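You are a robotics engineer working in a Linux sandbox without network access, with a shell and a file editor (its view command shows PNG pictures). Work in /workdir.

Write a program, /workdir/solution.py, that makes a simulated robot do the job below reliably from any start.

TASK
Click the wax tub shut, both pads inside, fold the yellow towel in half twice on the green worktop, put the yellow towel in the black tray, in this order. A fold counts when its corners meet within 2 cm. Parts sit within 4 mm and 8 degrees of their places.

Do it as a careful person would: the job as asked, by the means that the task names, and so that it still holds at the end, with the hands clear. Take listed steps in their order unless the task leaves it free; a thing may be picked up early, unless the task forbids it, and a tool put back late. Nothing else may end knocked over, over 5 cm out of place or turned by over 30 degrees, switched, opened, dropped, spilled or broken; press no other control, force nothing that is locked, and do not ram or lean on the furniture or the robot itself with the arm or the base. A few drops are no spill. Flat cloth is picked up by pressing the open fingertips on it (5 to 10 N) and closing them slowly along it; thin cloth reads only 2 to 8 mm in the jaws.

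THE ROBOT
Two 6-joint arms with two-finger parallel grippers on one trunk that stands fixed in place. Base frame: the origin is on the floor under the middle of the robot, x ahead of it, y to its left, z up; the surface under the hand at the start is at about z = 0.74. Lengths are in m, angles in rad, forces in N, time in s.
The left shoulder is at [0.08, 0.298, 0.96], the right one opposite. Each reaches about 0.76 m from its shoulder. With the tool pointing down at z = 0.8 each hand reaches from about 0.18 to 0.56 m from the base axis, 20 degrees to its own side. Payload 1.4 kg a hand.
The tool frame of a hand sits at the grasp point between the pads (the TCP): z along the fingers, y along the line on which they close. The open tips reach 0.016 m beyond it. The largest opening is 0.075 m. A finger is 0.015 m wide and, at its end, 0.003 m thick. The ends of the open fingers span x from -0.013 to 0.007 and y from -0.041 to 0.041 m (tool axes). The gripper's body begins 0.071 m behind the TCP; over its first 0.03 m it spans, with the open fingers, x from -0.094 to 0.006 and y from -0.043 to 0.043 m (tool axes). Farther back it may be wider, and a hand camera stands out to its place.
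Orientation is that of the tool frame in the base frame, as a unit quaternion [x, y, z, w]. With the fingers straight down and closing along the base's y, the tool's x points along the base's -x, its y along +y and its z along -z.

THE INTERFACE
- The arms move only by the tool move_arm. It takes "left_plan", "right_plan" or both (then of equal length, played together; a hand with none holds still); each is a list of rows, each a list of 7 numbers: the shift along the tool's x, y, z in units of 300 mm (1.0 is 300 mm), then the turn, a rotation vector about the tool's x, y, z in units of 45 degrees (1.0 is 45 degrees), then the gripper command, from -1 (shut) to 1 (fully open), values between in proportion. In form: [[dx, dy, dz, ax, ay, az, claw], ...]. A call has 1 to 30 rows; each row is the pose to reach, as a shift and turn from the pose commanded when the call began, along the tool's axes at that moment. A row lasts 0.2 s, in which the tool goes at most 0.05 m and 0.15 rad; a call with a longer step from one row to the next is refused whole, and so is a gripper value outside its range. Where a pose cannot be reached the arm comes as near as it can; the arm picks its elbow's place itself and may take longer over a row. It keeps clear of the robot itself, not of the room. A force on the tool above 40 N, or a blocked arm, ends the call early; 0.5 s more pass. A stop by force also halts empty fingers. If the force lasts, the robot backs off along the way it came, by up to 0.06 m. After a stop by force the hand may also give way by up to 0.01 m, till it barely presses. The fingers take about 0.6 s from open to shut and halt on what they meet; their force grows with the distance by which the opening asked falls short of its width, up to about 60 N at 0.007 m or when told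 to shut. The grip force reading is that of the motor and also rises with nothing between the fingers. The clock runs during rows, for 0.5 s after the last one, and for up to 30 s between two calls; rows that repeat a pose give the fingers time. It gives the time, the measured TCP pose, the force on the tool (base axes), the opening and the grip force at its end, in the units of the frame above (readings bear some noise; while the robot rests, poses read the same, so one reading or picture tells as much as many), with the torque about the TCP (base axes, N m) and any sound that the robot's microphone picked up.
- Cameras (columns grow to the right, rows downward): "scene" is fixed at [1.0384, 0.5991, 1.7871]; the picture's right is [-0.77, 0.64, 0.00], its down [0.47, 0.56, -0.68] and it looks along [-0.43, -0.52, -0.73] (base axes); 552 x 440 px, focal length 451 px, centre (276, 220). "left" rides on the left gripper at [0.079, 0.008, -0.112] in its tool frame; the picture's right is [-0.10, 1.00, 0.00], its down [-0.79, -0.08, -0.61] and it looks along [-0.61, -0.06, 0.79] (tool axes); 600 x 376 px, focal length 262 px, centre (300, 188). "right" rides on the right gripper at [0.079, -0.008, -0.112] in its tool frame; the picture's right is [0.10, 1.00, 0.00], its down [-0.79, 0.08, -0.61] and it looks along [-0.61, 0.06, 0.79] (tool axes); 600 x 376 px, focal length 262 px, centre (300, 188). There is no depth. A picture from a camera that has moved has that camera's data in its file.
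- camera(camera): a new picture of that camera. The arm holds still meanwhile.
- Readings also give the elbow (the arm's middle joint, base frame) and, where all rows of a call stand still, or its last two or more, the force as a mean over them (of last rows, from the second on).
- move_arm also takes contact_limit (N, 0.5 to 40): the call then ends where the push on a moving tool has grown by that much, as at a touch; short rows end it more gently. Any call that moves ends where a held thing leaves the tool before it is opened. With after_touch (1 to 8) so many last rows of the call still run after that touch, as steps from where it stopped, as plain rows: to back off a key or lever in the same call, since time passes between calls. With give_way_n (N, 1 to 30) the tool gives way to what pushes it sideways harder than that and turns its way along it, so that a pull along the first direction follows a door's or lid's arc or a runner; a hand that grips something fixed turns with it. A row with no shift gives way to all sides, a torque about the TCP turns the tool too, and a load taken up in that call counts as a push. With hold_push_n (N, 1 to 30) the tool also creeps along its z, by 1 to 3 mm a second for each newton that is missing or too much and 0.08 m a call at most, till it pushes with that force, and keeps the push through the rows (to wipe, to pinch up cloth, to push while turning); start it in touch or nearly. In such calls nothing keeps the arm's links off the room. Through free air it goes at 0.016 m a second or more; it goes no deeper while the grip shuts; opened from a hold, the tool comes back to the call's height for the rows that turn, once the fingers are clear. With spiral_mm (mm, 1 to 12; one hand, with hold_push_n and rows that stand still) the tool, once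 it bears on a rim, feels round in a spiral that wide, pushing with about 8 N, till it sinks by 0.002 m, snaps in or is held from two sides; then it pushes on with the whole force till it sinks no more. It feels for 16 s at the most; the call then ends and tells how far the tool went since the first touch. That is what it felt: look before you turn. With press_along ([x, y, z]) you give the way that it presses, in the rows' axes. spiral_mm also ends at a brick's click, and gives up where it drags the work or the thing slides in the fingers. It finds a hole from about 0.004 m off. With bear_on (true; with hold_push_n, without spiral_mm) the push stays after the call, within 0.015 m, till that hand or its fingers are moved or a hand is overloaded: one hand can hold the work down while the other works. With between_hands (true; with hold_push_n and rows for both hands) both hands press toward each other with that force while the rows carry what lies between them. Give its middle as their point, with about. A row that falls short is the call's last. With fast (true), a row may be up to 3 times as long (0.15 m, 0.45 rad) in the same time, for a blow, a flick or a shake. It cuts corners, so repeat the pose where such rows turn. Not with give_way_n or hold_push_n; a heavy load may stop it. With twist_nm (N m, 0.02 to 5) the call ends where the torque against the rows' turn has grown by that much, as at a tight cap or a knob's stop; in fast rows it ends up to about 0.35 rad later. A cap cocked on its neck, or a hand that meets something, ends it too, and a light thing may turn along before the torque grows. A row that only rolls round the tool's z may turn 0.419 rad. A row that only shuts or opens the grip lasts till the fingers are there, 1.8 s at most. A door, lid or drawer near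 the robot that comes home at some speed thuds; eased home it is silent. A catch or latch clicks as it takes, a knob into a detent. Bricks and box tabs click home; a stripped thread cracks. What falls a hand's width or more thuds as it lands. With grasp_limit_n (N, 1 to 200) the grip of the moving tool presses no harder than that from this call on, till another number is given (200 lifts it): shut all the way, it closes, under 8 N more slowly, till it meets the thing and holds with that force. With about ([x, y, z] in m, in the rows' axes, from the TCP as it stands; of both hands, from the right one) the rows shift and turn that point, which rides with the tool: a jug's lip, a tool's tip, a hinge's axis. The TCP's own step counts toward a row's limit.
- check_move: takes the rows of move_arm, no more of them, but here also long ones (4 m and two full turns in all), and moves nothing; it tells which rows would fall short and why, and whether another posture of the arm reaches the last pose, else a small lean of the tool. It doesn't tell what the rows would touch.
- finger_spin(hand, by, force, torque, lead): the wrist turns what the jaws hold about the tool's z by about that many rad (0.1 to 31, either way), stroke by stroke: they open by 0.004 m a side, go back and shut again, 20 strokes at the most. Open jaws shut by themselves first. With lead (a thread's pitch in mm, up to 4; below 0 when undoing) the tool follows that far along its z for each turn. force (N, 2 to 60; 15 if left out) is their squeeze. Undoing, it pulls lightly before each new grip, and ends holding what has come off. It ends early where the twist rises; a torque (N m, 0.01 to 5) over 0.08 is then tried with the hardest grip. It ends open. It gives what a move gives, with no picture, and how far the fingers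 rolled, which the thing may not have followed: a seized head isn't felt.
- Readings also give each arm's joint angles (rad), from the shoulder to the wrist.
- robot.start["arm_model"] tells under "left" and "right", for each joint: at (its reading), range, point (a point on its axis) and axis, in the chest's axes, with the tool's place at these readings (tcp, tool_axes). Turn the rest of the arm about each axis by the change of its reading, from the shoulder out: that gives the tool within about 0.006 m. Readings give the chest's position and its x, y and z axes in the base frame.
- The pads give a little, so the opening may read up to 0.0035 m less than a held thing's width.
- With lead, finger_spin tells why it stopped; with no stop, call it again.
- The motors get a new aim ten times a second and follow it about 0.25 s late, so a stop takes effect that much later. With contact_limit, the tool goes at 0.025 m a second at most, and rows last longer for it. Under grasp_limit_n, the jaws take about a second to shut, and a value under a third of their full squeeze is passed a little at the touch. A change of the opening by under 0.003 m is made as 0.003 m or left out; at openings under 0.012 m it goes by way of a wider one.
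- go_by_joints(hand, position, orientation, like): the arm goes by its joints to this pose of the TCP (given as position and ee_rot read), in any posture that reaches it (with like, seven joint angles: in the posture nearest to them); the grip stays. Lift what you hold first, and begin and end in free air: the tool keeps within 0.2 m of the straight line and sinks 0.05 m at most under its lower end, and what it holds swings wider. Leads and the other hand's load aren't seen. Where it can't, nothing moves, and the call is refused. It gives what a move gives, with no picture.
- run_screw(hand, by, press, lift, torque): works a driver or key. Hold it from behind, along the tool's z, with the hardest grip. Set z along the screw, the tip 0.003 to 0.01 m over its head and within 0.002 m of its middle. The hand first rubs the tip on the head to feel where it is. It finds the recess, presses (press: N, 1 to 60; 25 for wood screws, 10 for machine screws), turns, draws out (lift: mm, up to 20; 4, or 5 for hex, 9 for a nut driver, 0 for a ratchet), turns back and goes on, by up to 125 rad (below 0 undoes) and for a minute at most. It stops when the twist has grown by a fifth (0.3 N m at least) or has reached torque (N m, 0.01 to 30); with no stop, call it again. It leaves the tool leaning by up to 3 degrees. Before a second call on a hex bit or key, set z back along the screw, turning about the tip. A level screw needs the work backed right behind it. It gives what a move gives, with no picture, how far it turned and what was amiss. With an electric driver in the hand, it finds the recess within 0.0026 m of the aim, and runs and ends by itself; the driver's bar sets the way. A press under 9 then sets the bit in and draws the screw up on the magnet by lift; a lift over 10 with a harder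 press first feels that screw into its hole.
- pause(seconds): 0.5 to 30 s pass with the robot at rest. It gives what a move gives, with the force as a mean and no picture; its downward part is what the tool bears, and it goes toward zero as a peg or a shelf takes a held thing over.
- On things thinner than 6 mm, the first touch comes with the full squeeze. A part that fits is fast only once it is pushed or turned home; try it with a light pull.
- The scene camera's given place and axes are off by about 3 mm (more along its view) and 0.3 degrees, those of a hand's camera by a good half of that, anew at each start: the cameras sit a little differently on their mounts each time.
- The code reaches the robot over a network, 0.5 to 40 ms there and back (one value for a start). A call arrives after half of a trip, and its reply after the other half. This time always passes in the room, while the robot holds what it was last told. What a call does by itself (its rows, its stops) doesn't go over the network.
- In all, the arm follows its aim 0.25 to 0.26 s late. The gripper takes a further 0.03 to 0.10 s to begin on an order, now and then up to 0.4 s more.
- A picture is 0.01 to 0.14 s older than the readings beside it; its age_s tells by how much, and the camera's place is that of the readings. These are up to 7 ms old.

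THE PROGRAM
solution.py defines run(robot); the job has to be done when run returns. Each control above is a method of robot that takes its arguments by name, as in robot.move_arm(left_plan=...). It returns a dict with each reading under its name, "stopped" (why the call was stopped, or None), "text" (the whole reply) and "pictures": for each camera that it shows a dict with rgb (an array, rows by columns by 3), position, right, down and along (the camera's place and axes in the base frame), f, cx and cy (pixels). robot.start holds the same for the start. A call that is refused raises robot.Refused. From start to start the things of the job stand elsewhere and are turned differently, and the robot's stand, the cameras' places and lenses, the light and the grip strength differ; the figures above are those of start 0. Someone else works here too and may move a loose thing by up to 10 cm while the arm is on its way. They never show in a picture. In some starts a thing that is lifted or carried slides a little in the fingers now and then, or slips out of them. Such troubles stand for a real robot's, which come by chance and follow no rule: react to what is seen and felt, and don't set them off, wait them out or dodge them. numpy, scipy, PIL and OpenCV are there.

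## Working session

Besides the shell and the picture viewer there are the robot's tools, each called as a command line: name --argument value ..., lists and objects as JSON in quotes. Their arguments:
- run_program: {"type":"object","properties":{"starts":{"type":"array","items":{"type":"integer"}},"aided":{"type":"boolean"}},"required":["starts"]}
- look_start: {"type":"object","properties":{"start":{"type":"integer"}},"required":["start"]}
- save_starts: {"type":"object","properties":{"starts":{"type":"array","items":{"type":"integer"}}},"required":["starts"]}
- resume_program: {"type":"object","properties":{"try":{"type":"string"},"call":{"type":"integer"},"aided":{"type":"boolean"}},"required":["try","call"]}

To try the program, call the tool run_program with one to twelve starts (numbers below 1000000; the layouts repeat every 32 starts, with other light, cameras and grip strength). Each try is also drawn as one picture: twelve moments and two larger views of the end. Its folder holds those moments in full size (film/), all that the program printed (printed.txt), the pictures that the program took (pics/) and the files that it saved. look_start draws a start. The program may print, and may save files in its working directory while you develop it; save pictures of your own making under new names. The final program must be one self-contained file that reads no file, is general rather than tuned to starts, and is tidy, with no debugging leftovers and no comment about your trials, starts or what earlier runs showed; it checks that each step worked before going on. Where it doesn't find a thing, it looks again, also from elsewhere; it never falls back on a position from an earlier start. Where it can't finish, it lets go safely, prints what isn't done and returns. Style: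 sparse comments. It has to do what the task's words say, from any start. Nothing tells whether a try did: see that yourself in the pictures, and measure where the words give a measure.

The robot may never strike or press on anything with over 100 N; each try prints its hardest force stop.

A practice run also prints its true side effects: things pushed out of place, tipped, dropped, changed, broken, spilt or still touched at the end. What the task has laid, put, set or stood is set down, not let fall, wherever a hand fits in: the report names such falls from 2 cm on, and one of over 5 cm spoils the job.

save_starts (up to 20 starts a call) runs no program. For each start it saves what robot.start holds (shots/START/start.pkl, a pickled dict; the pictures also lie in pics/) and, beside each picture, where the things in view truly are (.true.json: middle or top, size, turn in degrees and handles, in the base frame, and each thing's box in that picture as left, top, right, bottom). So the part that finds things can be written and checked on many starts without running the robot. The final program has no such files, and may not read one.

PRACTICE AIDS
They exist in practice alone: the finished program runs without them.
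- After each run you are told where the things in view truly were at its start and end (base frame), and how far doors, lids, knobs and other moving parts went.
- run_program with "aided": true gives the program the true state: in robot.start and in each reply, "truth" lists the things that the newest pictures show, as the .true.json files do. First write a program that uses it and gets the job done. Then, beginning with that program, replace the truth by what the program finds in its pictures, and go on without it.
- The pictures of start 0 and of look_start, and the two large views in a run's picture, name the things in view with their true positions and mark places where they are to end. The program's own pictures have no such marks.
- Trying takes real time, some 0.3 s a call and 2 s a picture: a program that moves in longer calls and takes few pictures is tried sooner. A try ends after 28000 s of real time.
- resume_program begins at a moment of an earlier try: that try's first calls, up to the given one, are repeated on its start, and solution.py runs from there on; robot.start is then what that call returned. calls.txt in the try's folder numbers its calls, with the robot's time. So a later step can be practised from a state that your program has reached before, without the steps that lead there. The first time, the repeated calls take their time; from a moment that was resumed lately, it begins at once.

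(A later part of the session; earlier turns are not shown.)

View /workdir/dev/v.png

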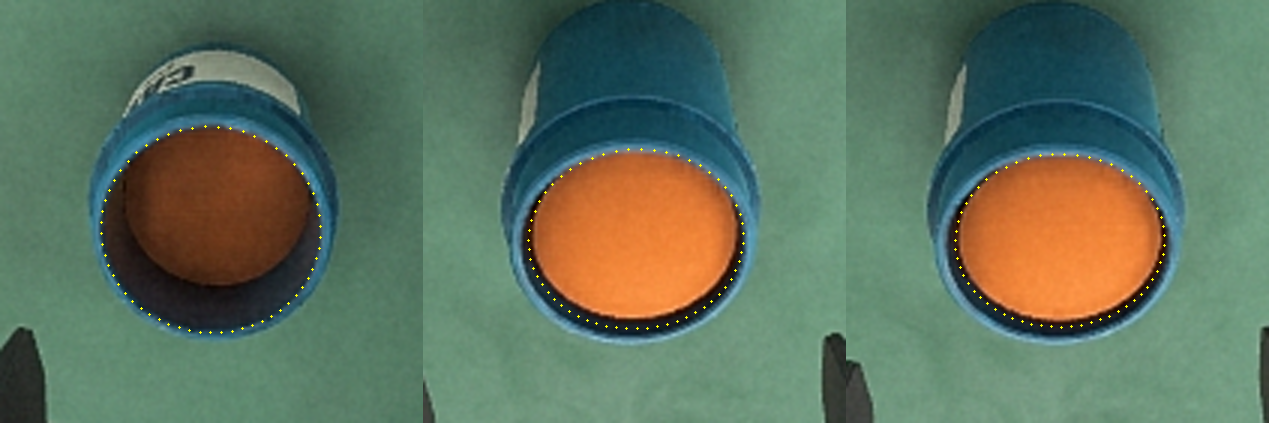

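```bash
cd /workdir && wc -l src/*.py && cat src/a_core.py
```

```text
  344 src/a_core.py
  404 src/b_vision.py
  329 src/c_tub.py
  321 src/d_towel.py
   27 src/e_survey.py
   22 src/f_main.py
   15 src/f_tub.py
   18 src/g_final.py
 1480 total
"""Put two wax pads in their tub, click its lid shut, fold the towel twice and lay it in the tray."""
from contextlib import suppress
from itertools import product

import cv2
import numpy as np
from scipy.optimize import least_squares
from scipy.spatial.transform import Rotation

TABLE = 0.74
CLOTH = TABLE + 0.004
UP = np.array([0.0, 0.0, 1.0])
OPEN = 0.075
TIP = np.array([0.002, 0.0, 0.016])
JOINTS = [0, 1, 3, 4, 5, 6]
# Per joint: the lag that friction causes, the play in the gears (rad) and the stiffness (N m / rad).
LAG = np.array([0.006, 0.022, 0.015, 0.011, 0.007, 0.009])
PLAY = np.array([0.0033, 0.0017, 0.0004, 0.0008, 0.0016, 0.0019])
STIFF = np.array([80.0, 80.0, 80.0, 40.0, 10.0, 10.0])
CARRY = TABLE + 0.105
RIM, LID_SEAT = 0.064, 0.052
TRAY, TRAY_RIM = 0.26, 0.04
GRIP_HEIGHT = {"pad": 0.007, "lid": 0.0045}
SQUEEZE = {"pad": 25, "lid": 45}
# By layers of cloth: what the jaws have to read at the first, the second and any later grip.
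LEAST_WIDTHS = {1: (0.0018, 0.0018, 0.0014), 2: (0.005, 0.005, 0.004), 4: (0.0114, 0.0096, 0.0077)}
# Round things as cylinders: radius, bottom, top.
SHAPES = {
    "pad": [(0.0225, 0.001, 0.016)],
    "lid": [(0.030, 0.0, 0.015)],
    "tub": [(0.027, 0.0, 0.064), (0.029, 0.049, 0.051)],
    "mouth": [(0.0247, RIM, RIM)],
}
KINDS = ("pad", "lid", "tub")


class Trouble(Exception):
    """The job can't be finished."""


    """A step failed and is worth another try."""


def rot(v):
    return Rotation.from_rotvec(v).as_matrix()


def rotvec(R):
    return Rotation.from_matrix(R).as_rotvec()


def norm(v):
    return float(np.linalg.norm(v))


def unit(v):
    return np.asarray(v, float) / max(norm(v), 1e-9)


def at(p, z):
    return np.array([p[0], p[1], z], float)


def heading(v):
    return float(np.arctan2(v[1], v[0]))


def way(angle):
    return np.array([np.cos(angle), np.sin(angle), 0.0])


def facing(yaw, tilt=0.0, toward=None):
    """Fingers down, the camera looking along yaw; the fingers lean by tilt toward a heading."""
    lean = np.cross(way(yaw if toward is None else toward), UP)
    return rot(lean * tilt) @ rot(UP * yaw) @ np.diag([-1.0, 1.0, -1.0])


class Arm:
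    """Kinematics of one arm; offsets and shift take the motors' readings to the hand's true pose."""

    def __init__(self, name, start):
        model = start["arm_model"][name]
        chest = np.array(start["chest position"])
        self.name = name
        self.side = 1 if name == "left" else -1
        self.zero = np.array(model["at"])[JOINTS]
        self.low, self.high = np.array(model["range"])[JOINTS].T
        self.low[2] = 0.38
        self.points = np.array(model["point"])[JOINTS] + chest
        self.axes = np.array([unit(model["axis"][j]) for j in JOINTS])
        self.tcp = np.array(model["tcp"]) + chest
        self.frame = Rotation.from_matrix(np.array(model["tool_axes"]).T).as_matrix()
        self.base = at(self.points[0], 0)
        self.offsets, self.shift = np.zeros(6), np.zeros(3)
        self.opening = OPEN
        self.q = self.zero
        self.update(start)
        self.sent, self.adrift = self.motor, False

    def update(self, reply):
        q = np.array(reply[self.name + "_joint angles"])[JOINTS]
        p, _, J = self.chain(q)
        self.motor = q + np.linalg.pinv(J[:3]) @ (reply[self.name + "_position"] - p)
        self.q = np.clip(self.q, self.motor - PLAY, self.motor + PLAY)
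        self.width = reply[self.name + "_grip_width"]
        self.force = np.array(reply.get(self.name + "_mean force", reply[self.name + "_contact_force"]))

    @property
    def p(self):
        return self.fk(self.q)[0]

    @property
    def R(self):
        return self.fk(self.q)[1]

    def chain(self, q):
        """The TCP's pose as the robot reckons it, and its Jacobian."""
        R, t = np.eye(3), np.zeros(3)
        points, axes = np.zeros((6, 3)), np.zeros((6, 3))
        for i, turn in enumerate(rot(self.axes * (q - self.zero)[:, None])):
            points[i], axes[i] = R @ self.points[i] + t, R @ self.axes[i]
            t = t + R @ (self.points[i] - turn @ self.points[i])
            R = R @ turn
        p = R @ self.tcp + t
        return p, R @ self.frame, np.vstack([np.cross(axes, p - points).T, axes.T])

    def fk(self, q):
        """The true pose of the point between the fingertips, and its Jacobian."""
        p, R, J = self.chain(q + self.offsets)
        J[:3] += np.cross(J[3:].T, R @ TIP).T
        return p + R @ TIP + self.shift, R, J

    def ik(self, p, R, q):
        weight = np.array([1, 1, 1, 0.3, 0.3, 0.3])
        for _ in range(40):
            now_p, now_R, J = self.fk(q)
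            error = np.r_[p - now_p, rotvec(R @ now_R.T)] * weight
            if norm(error) < 2e-5:
                break
            J = J * weight[:, None]
            step = J.T @ np.linalg.solve(J @ J.T + 2e-5 * np.eye(6), error)
            stuck = np.where(step > 0, q >= self.high, q <= self.low)
            if stuck.any():
                step = np.linalg.lstsq(J * ~stuck, error, rcond=1e-3)[0]
            q = np.clip(q + step * min(1, 0.3 / max(np.abs(step).max(), 1e-9)), self.low, self.high)
        return q, norm(error)

    def bend(self, p, R, margin=0.08):
        """The elbow's angle at a pose; 0 if the pose is out of reach."""
        q, error = self.ik(p, R, np.array([-self.bearing(p), 0.7, 1.4, 0.8, 1.57, 0.0]))
        return q[2] * (error < 3e-4 and np.all(q > self.low + margin) and np.all(q < self.high - margin))

    def leaning(self, p, R, toward):
        """Leans an orientation toward a heading till the arm gets to p without stretching."""
        for tilt in np.radians(np.arange(0, 37, 4)):
            leant = rot(np.cross(way(toward), UP) * tilt) @ R
            if self.bend(p, leant) > 0.8:
                break
        return leant

    def lag(self, q):
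        """How far each joint trails its command; the shoulder's friction grows with its load."""
        lag = LAG + PLAY
        lag[1] += 0.045 * (norm(self.chain(q)[0][:2] - self.base[:2]) - 0.4)
        return lag

    def bearing(self, p):
        return heading(np.asarray(p)[:2] - self.base[:2])


class Rig:
    """Moves the soft arms; commands lead each joint by its friction lag."""

    def __init__(self, robot):
        self.robot = robot
        self.left, self.right = Arm("left", robot.start), Arm("right", robot.start)
        self.arms = (self.left, self.right)
        self.scene_fix = np.zeros(6)
        self.reply = robot.start
        self.snapped, self.rested = False, True

    def take(self, reply):
        self.reply, self.rested = reply, False
        self.snapped |= "snap" in str(reply.get("heard"))
        for arm in self.arms:
            arm.update(reply)

    def play(self, plans, **options):
        """plans: for each arm, rows of (joint angles, opening). Returns why it stopped early, if it did."""
        rows = {arm: [(arm.sent, arm.opening)] for arm in plans}
        for i in range(len(next(iter(plans.values())))):
            now = {arm: np.clip(plan[i][0], arm.low + 0.01, arm.high - 0.01) for arm, plan in plans.items()}
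            ends = [(arm.chain(rows[arm][-1][0]), arm.chain(q)) for arm, q in now.items()]
            parts = 1 + int(max(max(norm(a[0] - b[0]) / 0.045, norm(rotvec(a[1].T @ b[1])) / 0.14) for a, b in ends))
            for arm, q in now.items():
                rows[arm] += [(part, plans[arm][i][1]) for part in np.linspace(rows[arm][-1][0], q, parts + 1)[1:]]
        for first in range(1, len(next(iter(rows.values()))), 30):
            call = {}
            for arm in rows:
                p0, R0, _ = arm.chain(arm.sent)
                call[arm.name + "_plan"] = []
                for q, opening in rows[arm][first:first + 30]:
                    p, R, _ = arm.chain(q)
                    row = np.r_[R0.T @ (p - p0) / 0.3, rotvec(R0.T @ R) / (np.pi / 4), np.clip(2 * opening / OPEN - 1, -1, 1)]
                    call[arm.name + "_plan"].append(row.tolist())
            self.take(self.robot.move_arm(**call, **options))
            stop = self.reply["stopped"] or ("out of reach" if "out of reach" in self.reply["text"] else None)
            for arm in rows:
                arm.sent, arm.opening = rows[arm][first:first + 30][-1]
            if stop:
                for arm in rows:
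                    arm.sent, arm.opening = arm.motor, rows[arm][first][1]
                    arm.adrift = not self.reply["stopped"]
                return stop
        return None

    def anchor(self, arm):
        """Rows count from the last command, which is unknown once one has fallen short; this sets it anew."""
        p, R, _ = arm.chain(arm.sent)
        with suppress(self.robot.Refused):
            self.take(self.robot.go_by_joints(hand=arm.name, position=p.tolist(), like=np.insert(arm.sent, 2, 0).tolist(),
                                              orientation=Rotation.from_matrix(R).as_quat().tolist()))
            arm.adrift = False
            debug('anchored', mm(arm.chain(arm.motor)[0] - p))

    def move(self, paths, step=0.03, hold=1, opening=None, **options):
        """paths: for each arm, the same number of (fingertip position, orientation) waypoints."""
        for arm in paths:
            if arm.adrift and arm.p[2] > TABLE + 0.085:
                self.anchor(arm)
        poses = {arm: [] for arm in paths}
        last = {arm: (arm.p, arm.R) for arm in paths}
        for i in range(len(next(iter(paths.values())))):
            turns = {arm: rotvec(last[arm][1].T @ paths[arm][i][1]) for arm in paths}
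            parts = 1 + int(max(max(norm(paths[a][i][0] - last[a][0]) / step, norm(turns[a]) / min(0.13, 6 * step))
                                for a in paths))
            for arm in paths:
                p0, R0 = last[arm]
                for t in np.arange(1, parts + 1) / parts:
                    poses[arm].append((p0 + (paths[arm][i][0] - p0) * t, R0 @ rot(turns[arm] * t)))
                last[arm] = paths[arm][i]
        plans = {}
        for arm in paths:
            q, reached, lead, plan = arm.q, arm.q, np.zeros(6), []
            for p, R in poses[arm]:
                q, error = arm.ik(p, R, q)
                if error > 0.02:
                    raise Again("a place is out of reach")
                moved = np.abs(q - reached) > 0.003
                lead = np.where(moved, np.sign(q - reached), lead)
                reached = np.where(moved, q, reached)
                plan.append((q + lead * arm.lag(q), arm.opening if opening is None else opening))
            plans[arm] = plan + plan[-1:] * hold
        return self.play(plans, **options)

    def creep(self, aims):
        """Eases the joints' commands over to these angles."""
        rows = 2 + int(max(np.max(np.abs(aim - arm.motor) - arm.lag(arm.q)) for arm, aim in aims.items()).clip(0) / 0.01)
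        plans = {}
        for arm, aim in aims.items():
            taut = arm.motor + np.clip(aim - arm.motor, -0.7 * arm.lag(arm.q), 0.7 * arm.lag(arm.q))
            plans[arm] = [(q, arm.opening) for q in np.linspace(taut, aim, rows)]
        return self.play(plans)

    def settle(self, goals, across=0.001, height=0.002, tries=6):
        """Creeps up on fingertip positions: the shoulder sets the height, the wrist the rest; the elbow is too jerky."""
        last = {arm: np.zeros(6) for arm in goals}
        for _ in range(tries):
            aims = {}
            for arm, goal in goals.items():
                p, _, J = arm.fk(arm.q)
                error, step = goal - p, np.zeros(6)
                if abs(error[2]) > height:
                    step[[1, 3, 4]] = np.linalg.lstsq(J[:3, [1, 3, 4]], error, rcond=0.02)[0]
                elif norm(error[:2]) > across:
                    step[3:5] = np.linalg.lstsq(J[:2, 3:5], error[:2], rcond=0.02)[0]
                step = np.clip(step, -0.08, 0.08) * (np.abs(step) > 0.002)
                if step.any():
                    fresh = arm.q + step + np.sign(step) * arm.lag(arm.q) * np.where(step * last[arm] < 0, 0.75, 0.9)
                    further = arm.sent + np.sign(step) * np.clip(np.abs(step), 0.0035, 0.012)
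                    aims[arm] = np.where(step == 0, arm.motor, np.where(step * last[arm] > 0, further, fresh))
                last[arm] = step
            if not aims or self.creep(aims):
                break

    def allows(self, arm, poses):
        """Whether the arm gets to these poses, one after another, clear of the robot itself."""
        if not all(arm.bend(p, R) for p, R in poses):
            return False
        if min((p - 0.13 * R[:, 2])[0] for p, R in poses) > 0.33:
            return True
        p0, R0, _ = arm.chain(arm.sent)
        q, rows = arm.q, []
        for p, R in poses:
            q = arm.ik(p - [0.01, 0, 0.012], R, q)[0]
            p, R, _ = arm.chain(q)
            rows.append(np.r_[R0.T @ (p - p0) / 0.3, rotvec(R0.T @ R) / (np.pi / 4), 1].tolist())
        return "fall short" not in self.robot.check_move(**{arm.name + "_plan": rows})["text"]

    def bearing_on(self, arm, force):
        """Joint commands that make the fingertips push with this force where they stand."""
        give = arm.fk(arm.q)[2][:3].T @ force / STIFF
        return arm.motor + give + np.clip(give, -LAG, LAG)

    def grip(self, arms, opening, rows=3, **options):
        return self.play({arm: [(arm.motor, w) for w in np.linspace(arm.opening, opening, rows + 1)[1:]] + [(arm.motor, opening)]
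                          for arm in arms}, **options)

    def park(self, arms, opening=None):
        """Takes the hands up and aside, out of the scene camera's way."""
        paths = {}
        for arm in arms:
            above = at(arm.p, max(arm.p[2], TABLE + 0.12))
            aside = np.array([0.29, arm.side * 0.38, 0.93])
            if norm(arm.p - aside) > 0.03:
                paths[arm] = [(above, arm.leaning(above, arm.R, arm.bearing(above))), (aside, facing(0))]
        if paths:
            self.move(paths, step=0.04, opening=opening)

    def slide(self, arm, p, R, shift, opening):
        """Presses the fingertips on a thing and slides it along the worktop."""
        self.move({arm: [(p + shift / 2 + UP * 0.07, R), (p + UP * 0.03, R)]}, opening=opening)
        self.move({arm: [(p, R), (p + shift, R)]}, step=0.006)
        self.move({arm: [(p + shift + UP * 0.07, R)]})

    def look(self, arm=None):
        if arm and not self.rested:
            # A hand comes to rest later than its readings do.
            self.take(self.robot.pause(seconds=0.7))
            self.rested = True
        name = arm.name if arm else "scene"
        return View(self.robot.camera(camera=name)["pictures"][name], arm, self.scene_fix)

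    def seek(self, finder, name):
        """What finder makes of the scene camera's view or, failing that, of the hands' views from above."""
        for arm, y in ((None, 0), (None, 0), (self.right, -0.35), (self.right, -0.1), (self.left, 0.1)):
            self.park(self.arms)
            if arm:
                self.move({arm: [(np.array([0.28, y, 0.98]), facing(0))]}, step=0.04)
            found = finder(self.look(arm))
            if found is not None:
                return found
        raise Trouble(f"the {name} can't be found")
```

```bash
cd /workdir && cat src/c_tub.py
```

```text
def hand_points(opening):
    """A rough shell of the fingers, the gripper's body and the camera, from the fingertips in tool axes."""
    points = [(x, side * (opening / 2 + y), -0.076 * t)
              for t in np.linspace(0, 1, 8) for side in (-1, 1)
              for x, y in ((0.008 - 0.016 * t, 0.0), (-0.012 - 0.06 * t, 0.0), (-0.03 * t, 0.004 + 0.036 * t))]
    points += [(x, y, -0.087) for x in (-0.096, -0.06, -0.03, 0.004) for y in (-0.06, -0.03, 0, 0.03, 0.06)]
    points += [(0.077 + x, y, -0.128 + z) for x in (-0.02, 0.02) for y in (-0.025, 0, 0.025) for z in (-0.02, 0.02)]
    return np.array(points)


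def clearance(p, R, opening, things):
    """The least distance between the hand and round things, given as (kind, foot)."""
    points = p + hand_points(opening) @ R.T
    least = 1.0
    for kind, foot in things:
        radius, _, top = SHAPES[kind][0]
        across = np.linalg.norm(points[:, :2] - foot[:2], axis=1) - radius - 0.002
        least = min(least, np.maximum(across, points[:, 2] - foot[2] - top - 0.004).min())
    return least


def hides(view, tub, foot):
    """Whether a place is seen within the tub's outline, as its label and contents are."""
    u, v = view.pixel(foot + UP * 0.008).round().astype(int)
    mask = silhouette(view, "tub", tub)
    return 0 <= v < mask.shape[0] and 0 <= u < mask.shape[1] and bool(mask[v, u])


class Tub:
    """The left hand puts the pads into the tub and presses the lid on."""

    TILTS = np.radians([0, 5, -5, 10, -10, 15, -15, 20, -20, 25, -25, 30, 35, 40, 45, 48])

    def __init__(self, rig):
        self.rig, self.arm = rig, rig.left
        self.things = []
        self.tilt = 0.0
        self.level, self.pads = TABLE, 0
        self.carried = None

    def others(self, foot):
        return [(kind, other) for kind, other in self.things if norm(other[:2] - foot[:2]) > 0.02]

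    def known(self, kind):
        return [foot for name, foot in self.things if name == kind]

    def note(self, view, kinds=KINDS):
        """Updates the list of things by a view; what it should show but doesn't is struck off."""
        for kind in kinds:
            feet = find_round(view, kind, self.level if view.arm else TABLE)
            if kind != "tub":
                feet = [foot for foot in feet if not any(hides(view, tub, foot) for tub in self.known("tub"))]
            for foot in self.known(kind):
                gone = view.bare(silhouette(view, kind, foot)) > 0.6
                if not gone and all(norm(foot - new) > 0.035 for new in feet):
                    feet.append(foot)
            self.things = [item for item in self.things if item[0] != kind]
            self.things += [(kind, foot) for foot in feet[:2 if kind == "pad" else 1]]

    def look(self, arm=None):
        view = self.rig.look(arm)
        self.note(view, [kind for kind in KINDS[::-1] if not (self.carried and self.carried[0] == kind)])
        return view

    def posture(self, p, tilts):
        """The cost, tilt and orientation of the best way to hold the hand at p and above it: upright, clear and unstretched."""
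        options, arm, others = [], self.arm, self.others(p)
        above = at(p, max(CARRY, p[2] + 0.04))
        for turn in np.radians([0, 20, -20, 40, -40, 60, -60, 80, -80, 100, -100]):
            for tilt in tilts:
                R = facing(arm.bearing(p) + turn, tilt)
                room = min(clearance(p, R, OPEN, others), 0.015)
                if room > -0.004 and (p - 0.13 * R[:, 2])[0] > 0.23:
                    cost = 0.002 * abs(turn) + 0.0005 * norm(rotvec(arm.R.T @ R)) + 0.02 * abs(tilt) - room
                    options.append((cost, tilt, R, False))
        while options:
            options.sort(key=lambda option: -option[0])
            cost, tilt, R, rated = options.pop()
            if not rated:
                bend = arm.bend(above, R)
                options += [(cost + 0.035 * max(0.95 - bend, 0), tilt, R, True)] if bend else []
            elif self.rig.allows(arm, [(above, R), (p, R)]):
                return cost, tilt, R
        return None

    def travel(self, p, R, **options):
        arm = self.arm
        high = max(CARRY, p[2])
        path = [(at(arm.p, high), arm.R)] if arm.p[2] < high - 0.015 else []
        if norm(rotvec(arm.R.T @ R)) > 2.3:
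            # The short way round might lead past the wrist's stop.
            midway = at(arm.p + p + 0.3 * (arm.base - p), 2 * high) / 2
            path.append((midway, facing(arm.bearing(midway), self.tilt)))
        return self.rig.move({arm: path + [(at(p, high), R)] + ([(p, R)] if p[2] < high else [])}, **options)

    def nearest(self, kind, p):
        """The nearest thing of a kind; if none is known, it is sought from several places."""
        for place in (None, (0.3, 0.3), (0.42, 0.15), (0.38, 0.48), (0.26, 0.1), (0.26, 0.5), (0.47, 0.3)):
            if self.known(kind):
                return min(self.known(kind), key=lambda foot: norm(foot[:2] - p[:2]))
            if place:
                self.travel(at(place, 0.95), facing(self.arm.bearing(place), 0.3 * (place[0] > 0.35)))
                self.look(self.arm)
            self.look()
        raise Trouble(f"the {kind} can't be found")

    def hover(self, kind, foot, tilts):
        """Goes above a thing, following it if it is moved. Returns its foot, the hand's orientation and the view."""
        rig, arm = self.rig, self.arm
        for _ in range(8):
            top = foot + UP * RIM * (kind == "tub")
            best = self.posture(top, tilts) or (not self.carried and self.posture(top, self.TILTS))
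            if not best:
                raise Again(f"the {kind} is out of reach")
            _, self.tilt, R = best
            p = at(foot, CARRY)
            if self.carried:
                # The camera has to see past what is carried.
                beyond = p + np.cross(R[:, 1], UP) * np.clip(0.03 - 0.09 * self.tilt, 0, 0.04)
                p = next((q for q in (beyond, (p + beyond) / 2) if rig.allows(arm, [(q, R)])), p)
            self.travel(p, R, opening=arm.opening if self.carried else OPEN)
            view = self.look(arm)
            if self.carried:
                self.held(view)
            now, share = fit_round(view, kind, foot, height=1e-4 if self.carried else 0.004, reach=14)
            if share > 0.25 and norm(now[:2] - foot[:2]) < 0.012:
                return now, R, view
            debug('hover', kind, mm(foot), mm(now), round(share, 2))
            if share < 0.5:
                self.look()
                now = at(self.nearest(kind, foot), foot[2])
            foot = now
        raise Again(f"the {kind} isn't where it was seen")

    def held(self, view, least=0.62):
        """Where the carried thing's foot lies; it may have slid in the jaws."""
        arm = self.arm
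        kind, offset, frame = self.carried
        if abs(arm.width - 2 * SHAPES[kind][0][0]) < 0.005:
            for reach in (4, 14):
                foot, share = fit_round(view, kind, arm.p + arm.R @ offset, arm.R @ frame, 0.004, reach, close=True)
                debug('held', kind, mm(foot), round(share, 2), mm(arm.R.T @ (foot - arm.p)), true_foot(self.rig, kind, foot))
                if share > least:
                    self.carried = (kind, arm.R.T @ (foot - arm.p), frame)
                    return foot
        raise Again(f"the {kind} has slipped")

    def pick(self, kind, foot, tilts):
        """Feels for the worktop round a thing, rises a little and takes it."""
        rig, arm = self.rig, self.arm
        foot, R, _ = self.hover(kind, foot, tilts)
        # A tilted finger's lowest corner lies beside its middle.
        lowest = UP * 0.005 * abs(np.sin(self.tilt))
        for height, step, slack in ((0.036, 0.03, 0.02), (0.026, 0.004, 0.005)):
            if clearance(foot, R, OPEN, self.others(foot)) < -0.006:
                raise Again("something is in the way")
            rig.move({arm: [(foot + UP * height + lowest, R)]}, step=step)
            now, share = fit_round(self.look(arm), kind, foot, height=0.004, reach=12)
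            debug('pick', kind, mm(foot), mm(now), round(share, 2), true_foot(rig, kind, now), 'tilt', self.tilt)
            if share < 0.3 or norm(now[:2] - foot[:2]) > slack:
                raise Again(f"the {kind} has moved")
            foot = now
        rig.move({arm: [(foot - UP * 0.004 + lowest, R)]}, step=0.008)
        floor = arm.p[2] - lowest[2]
        show(rig, 'floor %.1f' % mm(floor - foot[2]))
        if floor > foot[2] + 0.012:
            raise Again("a finger has landed on something")
        floor = min(floor, foot[2] + 0.007)
        grasp = at(foot, floor + GRIP_HEIGHT[kind]) + lowest * (kind == "lid")
        rig.move({arm: [(grasp, R)]}, step=0.004)
        rig.settle({arm: grasp}, across=0.002, height=0.0018)
        show(rig, 'settled %s' % mm(arm.p - grasp))
        self.carried = (kind, arm.R.T @ (at(foot, foot[2]) - arm.p), arm.R.T)
        rig.grip([arm], 0.0, grasp_limit_n=SQUEEZE[kind])
        self.things = self.others(foot)
        rig.move({arm: [(arm.p + UP * 0.025, R)]}, step=0.012)
        self.held(rig.look(arm))

    def let_go(self, opening=OPEN):
        arm = self.arm
        self.rig.grip([arm], opening, rows=1)
        self.carried = None
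        if arm.p[2] < CARRY:
            self.rig.move({arm: [(at(arm.p, max(CARRY, arm.p[2] + 0.03)), arm.R)]}, step=0.015)

    def set_down(self):
        """Puts what the hand still holds on a bare place that it can reach at any tilt."""
        rig, arm = self.rig, self.arm
        if not self.carried or arm.width < 0.01 or rig.snapped:
            return self.let_go()
        scene = self.look()
        green = scene.mask("green")
        ring = np.array([way(a) * r for a in np.arange(12) * np.pi / 6 for r in (0.015, 0.045)])
        places = [np.array([x, y, self.level]) for x in np.arange(0.3, 0.53, 0.025) for y in np.arange(0.1, 0.56, 0.025)]
        for place in sorted(places, key=lambda p: norm(p[:2] - (0.38, 0.33))):
            u, v = np.clip(scene.pixel(place + ring).round().astype(int), 0, np.array(green.shape[::-1]) - 1).T
            if green[v, u].all() and all(norm(place - foot) > 0.085 for _, foot in self.things):
                best = self.posture(place, [self.tilt])
                if best and not self.travel(place + UP * 0.03, best[2]):
                    low = place - UP * (best[2] @ self.carried[1])[2]
                    rig.move({arm: [(low - UP * 0.002, best[2])]}, step=0.006)
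                    if arm.p[2] < low[2] + 0.013:
                        self.things.append((self.carried[0], place))
                        return self.let_go()
        raise Trouble("there is no bare place to set a thing down")

    def fetch(self, kind):
        """Takes a thing at a tilt that also suits the tub; if there is none, it is moved to a better place first."""
        mouth = self.nearest("tub", self.arm.p) + UP * RIM
        foot = self.nearest(kind, mouth)
        options = []
        for tilt in self.TILTS[(np.abs(self.TILTS - self.tilt) < np.radians(16)) & (self.TILTS >= min(self.tilt, -0.1))]:
            both = [self.posture(p, [tilt]) for p in (foot, mouth)]
            if all(both):
                options.append((both[0][0] + both[1][0], tilt))
        if options:
            return self.pick(kind, foot, [min(options)[1]])
        self.pick(kind, foot, self.TILTS)
        raise Again(f"the {kind} needs another grip")

    def inspect(self):
        """Looks at the tub with the empty hand and presses down what isn't home. Returns how many of its three parts are."""
        rig, arm = self.rig, self.arm
        for pressed in range(4):
            tub, R, view = self.hover("tub", self.nearest("tub", arm.p), self.TILTS)
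            lid, share = fit_round(view, "lid", at(tub, self.level + LID_SEAT), height=0.004, reach=12, close=True)
            lidded = self.pads == 2 and share > 0.6
            debug('shut', mm(lid - at(tub, self.level)), round(share, 2), true_foot(self.rig, 'lid', tub))
            if lidded and (rig.snapped or pressed) and abs(lid[2] - self.level - LID_SEAT) < 0.006:
                return 3
            if not lidded:
                tub, share = fit_round(view, "mouth", tub, height=0.004, reach=5)
                top, fit = filling(view, tub)
                debug('inspect', mm(tub), round(share, 2), true_foot(rig, 'tub', tub), mm(top), round(fit, 2), [t['foot_top_z'] + [t['tilt']] for t in truth(rig, 'wax pad')])
                if share > (0.5 if pressed or top < 0.053 else 0.7) and fit > 0.85 and top < 0.068:
                    self.level, self.pads = tub[2], int(top > 0.03) + int(top > 0.053)
                    return self.pads
            top = at(lid if lidded else tub, self.level + RIM)
            rig.move({arm: [(top + UP * 0.025, R)]}, opening=0.0, hold=3)
            rig.move({arm: [(top - UP * 0.008 * (not lidded), R)]}, step=0.006)
            if lidded:
                self.press()
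            self.let_go(0.0)
        raise Trouble("something is stuck in the tub's mouth")

    def enter(self, depth):
        """Lowers the carried thing onto the tub, to a depth below the rim. Returns how deep it has got."""
        rig, arm = self.rig, self.arm
        for _ in range(5):
            tub, R, view = self.hover("tub", at(self.nearest("tub", arm.p), self.level), [self.tilt])
            mouth, share = fit_round(view, "mouth", tub, height=0.002, reach=6)
            mouth = mouth if share > 0.4 else tub
            tub = fit_round(view, "tub", mouth, reach=4)[0]
            debug('align', mm(tub), mm(mouth), round(share, 2), true_foot(rig, 'tub', tub), 'tilt', self.tilt)
            mouth = mouth + UP * (RIM + 0.001)
            above = mouth + UP * 0.016 - R @ self.carried[1]
            rig.move({arm: [(above + UP * 0.008, R), (above, R)]}, step=0.012)
            view = rig.look(arm)
            self.held(view)
            now, share = fit_round(view, "tub", tub, reach=6)
            debug('align2', mm(now), round(share, 2), true_foot(rig, 'tub', tub))
            if share > 0.2 and norm(now - tub) < (0.009 if share > 0.28 else 0.004):
                mouth += now - tub
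                break
            if view.bare(silhouette(view, "tub", tub)) < 0.03:
                break
            self.look(arm)
        else:
            raise Again("the tub keeps moving")
        rig.settle({arm: mouth + UP * 0.006 - arm.R @ self.carried[1]}, across=0.003, height=0.0025)
        for _ in range(2):
            # The shoulder alone does the lowering, on an arc that is aimed at the mouth.
            arc = arm.fk(arm.q)[2][:3, 1]
            gap = (arm.p + arm.R @ self.carried[1] - mouth)[2]
            rig.settle({arm: mouth + arc * gap / arc[2] - arm.R @ self.carried[1]}, across=0.0006, height=0.01, tries=4)
        rig.creep({arm: arm.motor + np.eye(6)[1] * ((gap + 0.003) / -arc[2] + arm.lag(arm.q))})
        rig.settle({arm: mouth - UP * depth - arm.R @ self.carried[1]}, across=0.002, height=0.002, tries=3)
        show(rig, 'entered')
        # The rim now hides part of its outline.
        return (mouth - self.held(rig.look(arm), 0.42))[2]

    def insert_pad(self):
        for _ in range(3):
            if self.enter(0.006) > 0.0015:
                return self.let_go(0.056)
        raise Again("the pad doesn't go in")

    def press(self):
        """Presses harder and harder till the lid snaps."""
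        rig, arm = self.rig, self.arm
        for force in (8, 14, 20, 26, 32):
            if not rig.snapped:
                rig.play({arm: [(rig.bearing_on(arm, -force * UP), 0.0)] * 2})
                show(rig, 'press %d' % force)
        rig.play({arm: [(arm.motor, 0.0)] * 2})

    def cap(self):
        for least in (0.0075, 0.0075, 0.005):
            if self.enter(0.01) > least:
                self.press()
            if self.rig.snapped:
                return self.let_go()
        raise Again("the lid doesn't snap on")

    def close(self, views):
        for view in views:
            if view.arm is not self.rig.right:
                self.note(view, KINDS[::-1])
        why = ""
        for _ in range(14):
            try:
                parts = self.inspect()
                if parts == 3:
                    return
                self.rig.snapped = False
                if parts < 2:
                    self.fetch("pad")
                    self.insert_pad()
                else:
                    self.fetch("lid")
                    self.cap()
            except Again as again:
                why = str(again)
                debug('AGAIN', why)
                self.set_down()
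                self.look()
        raise Trouble(why)
```

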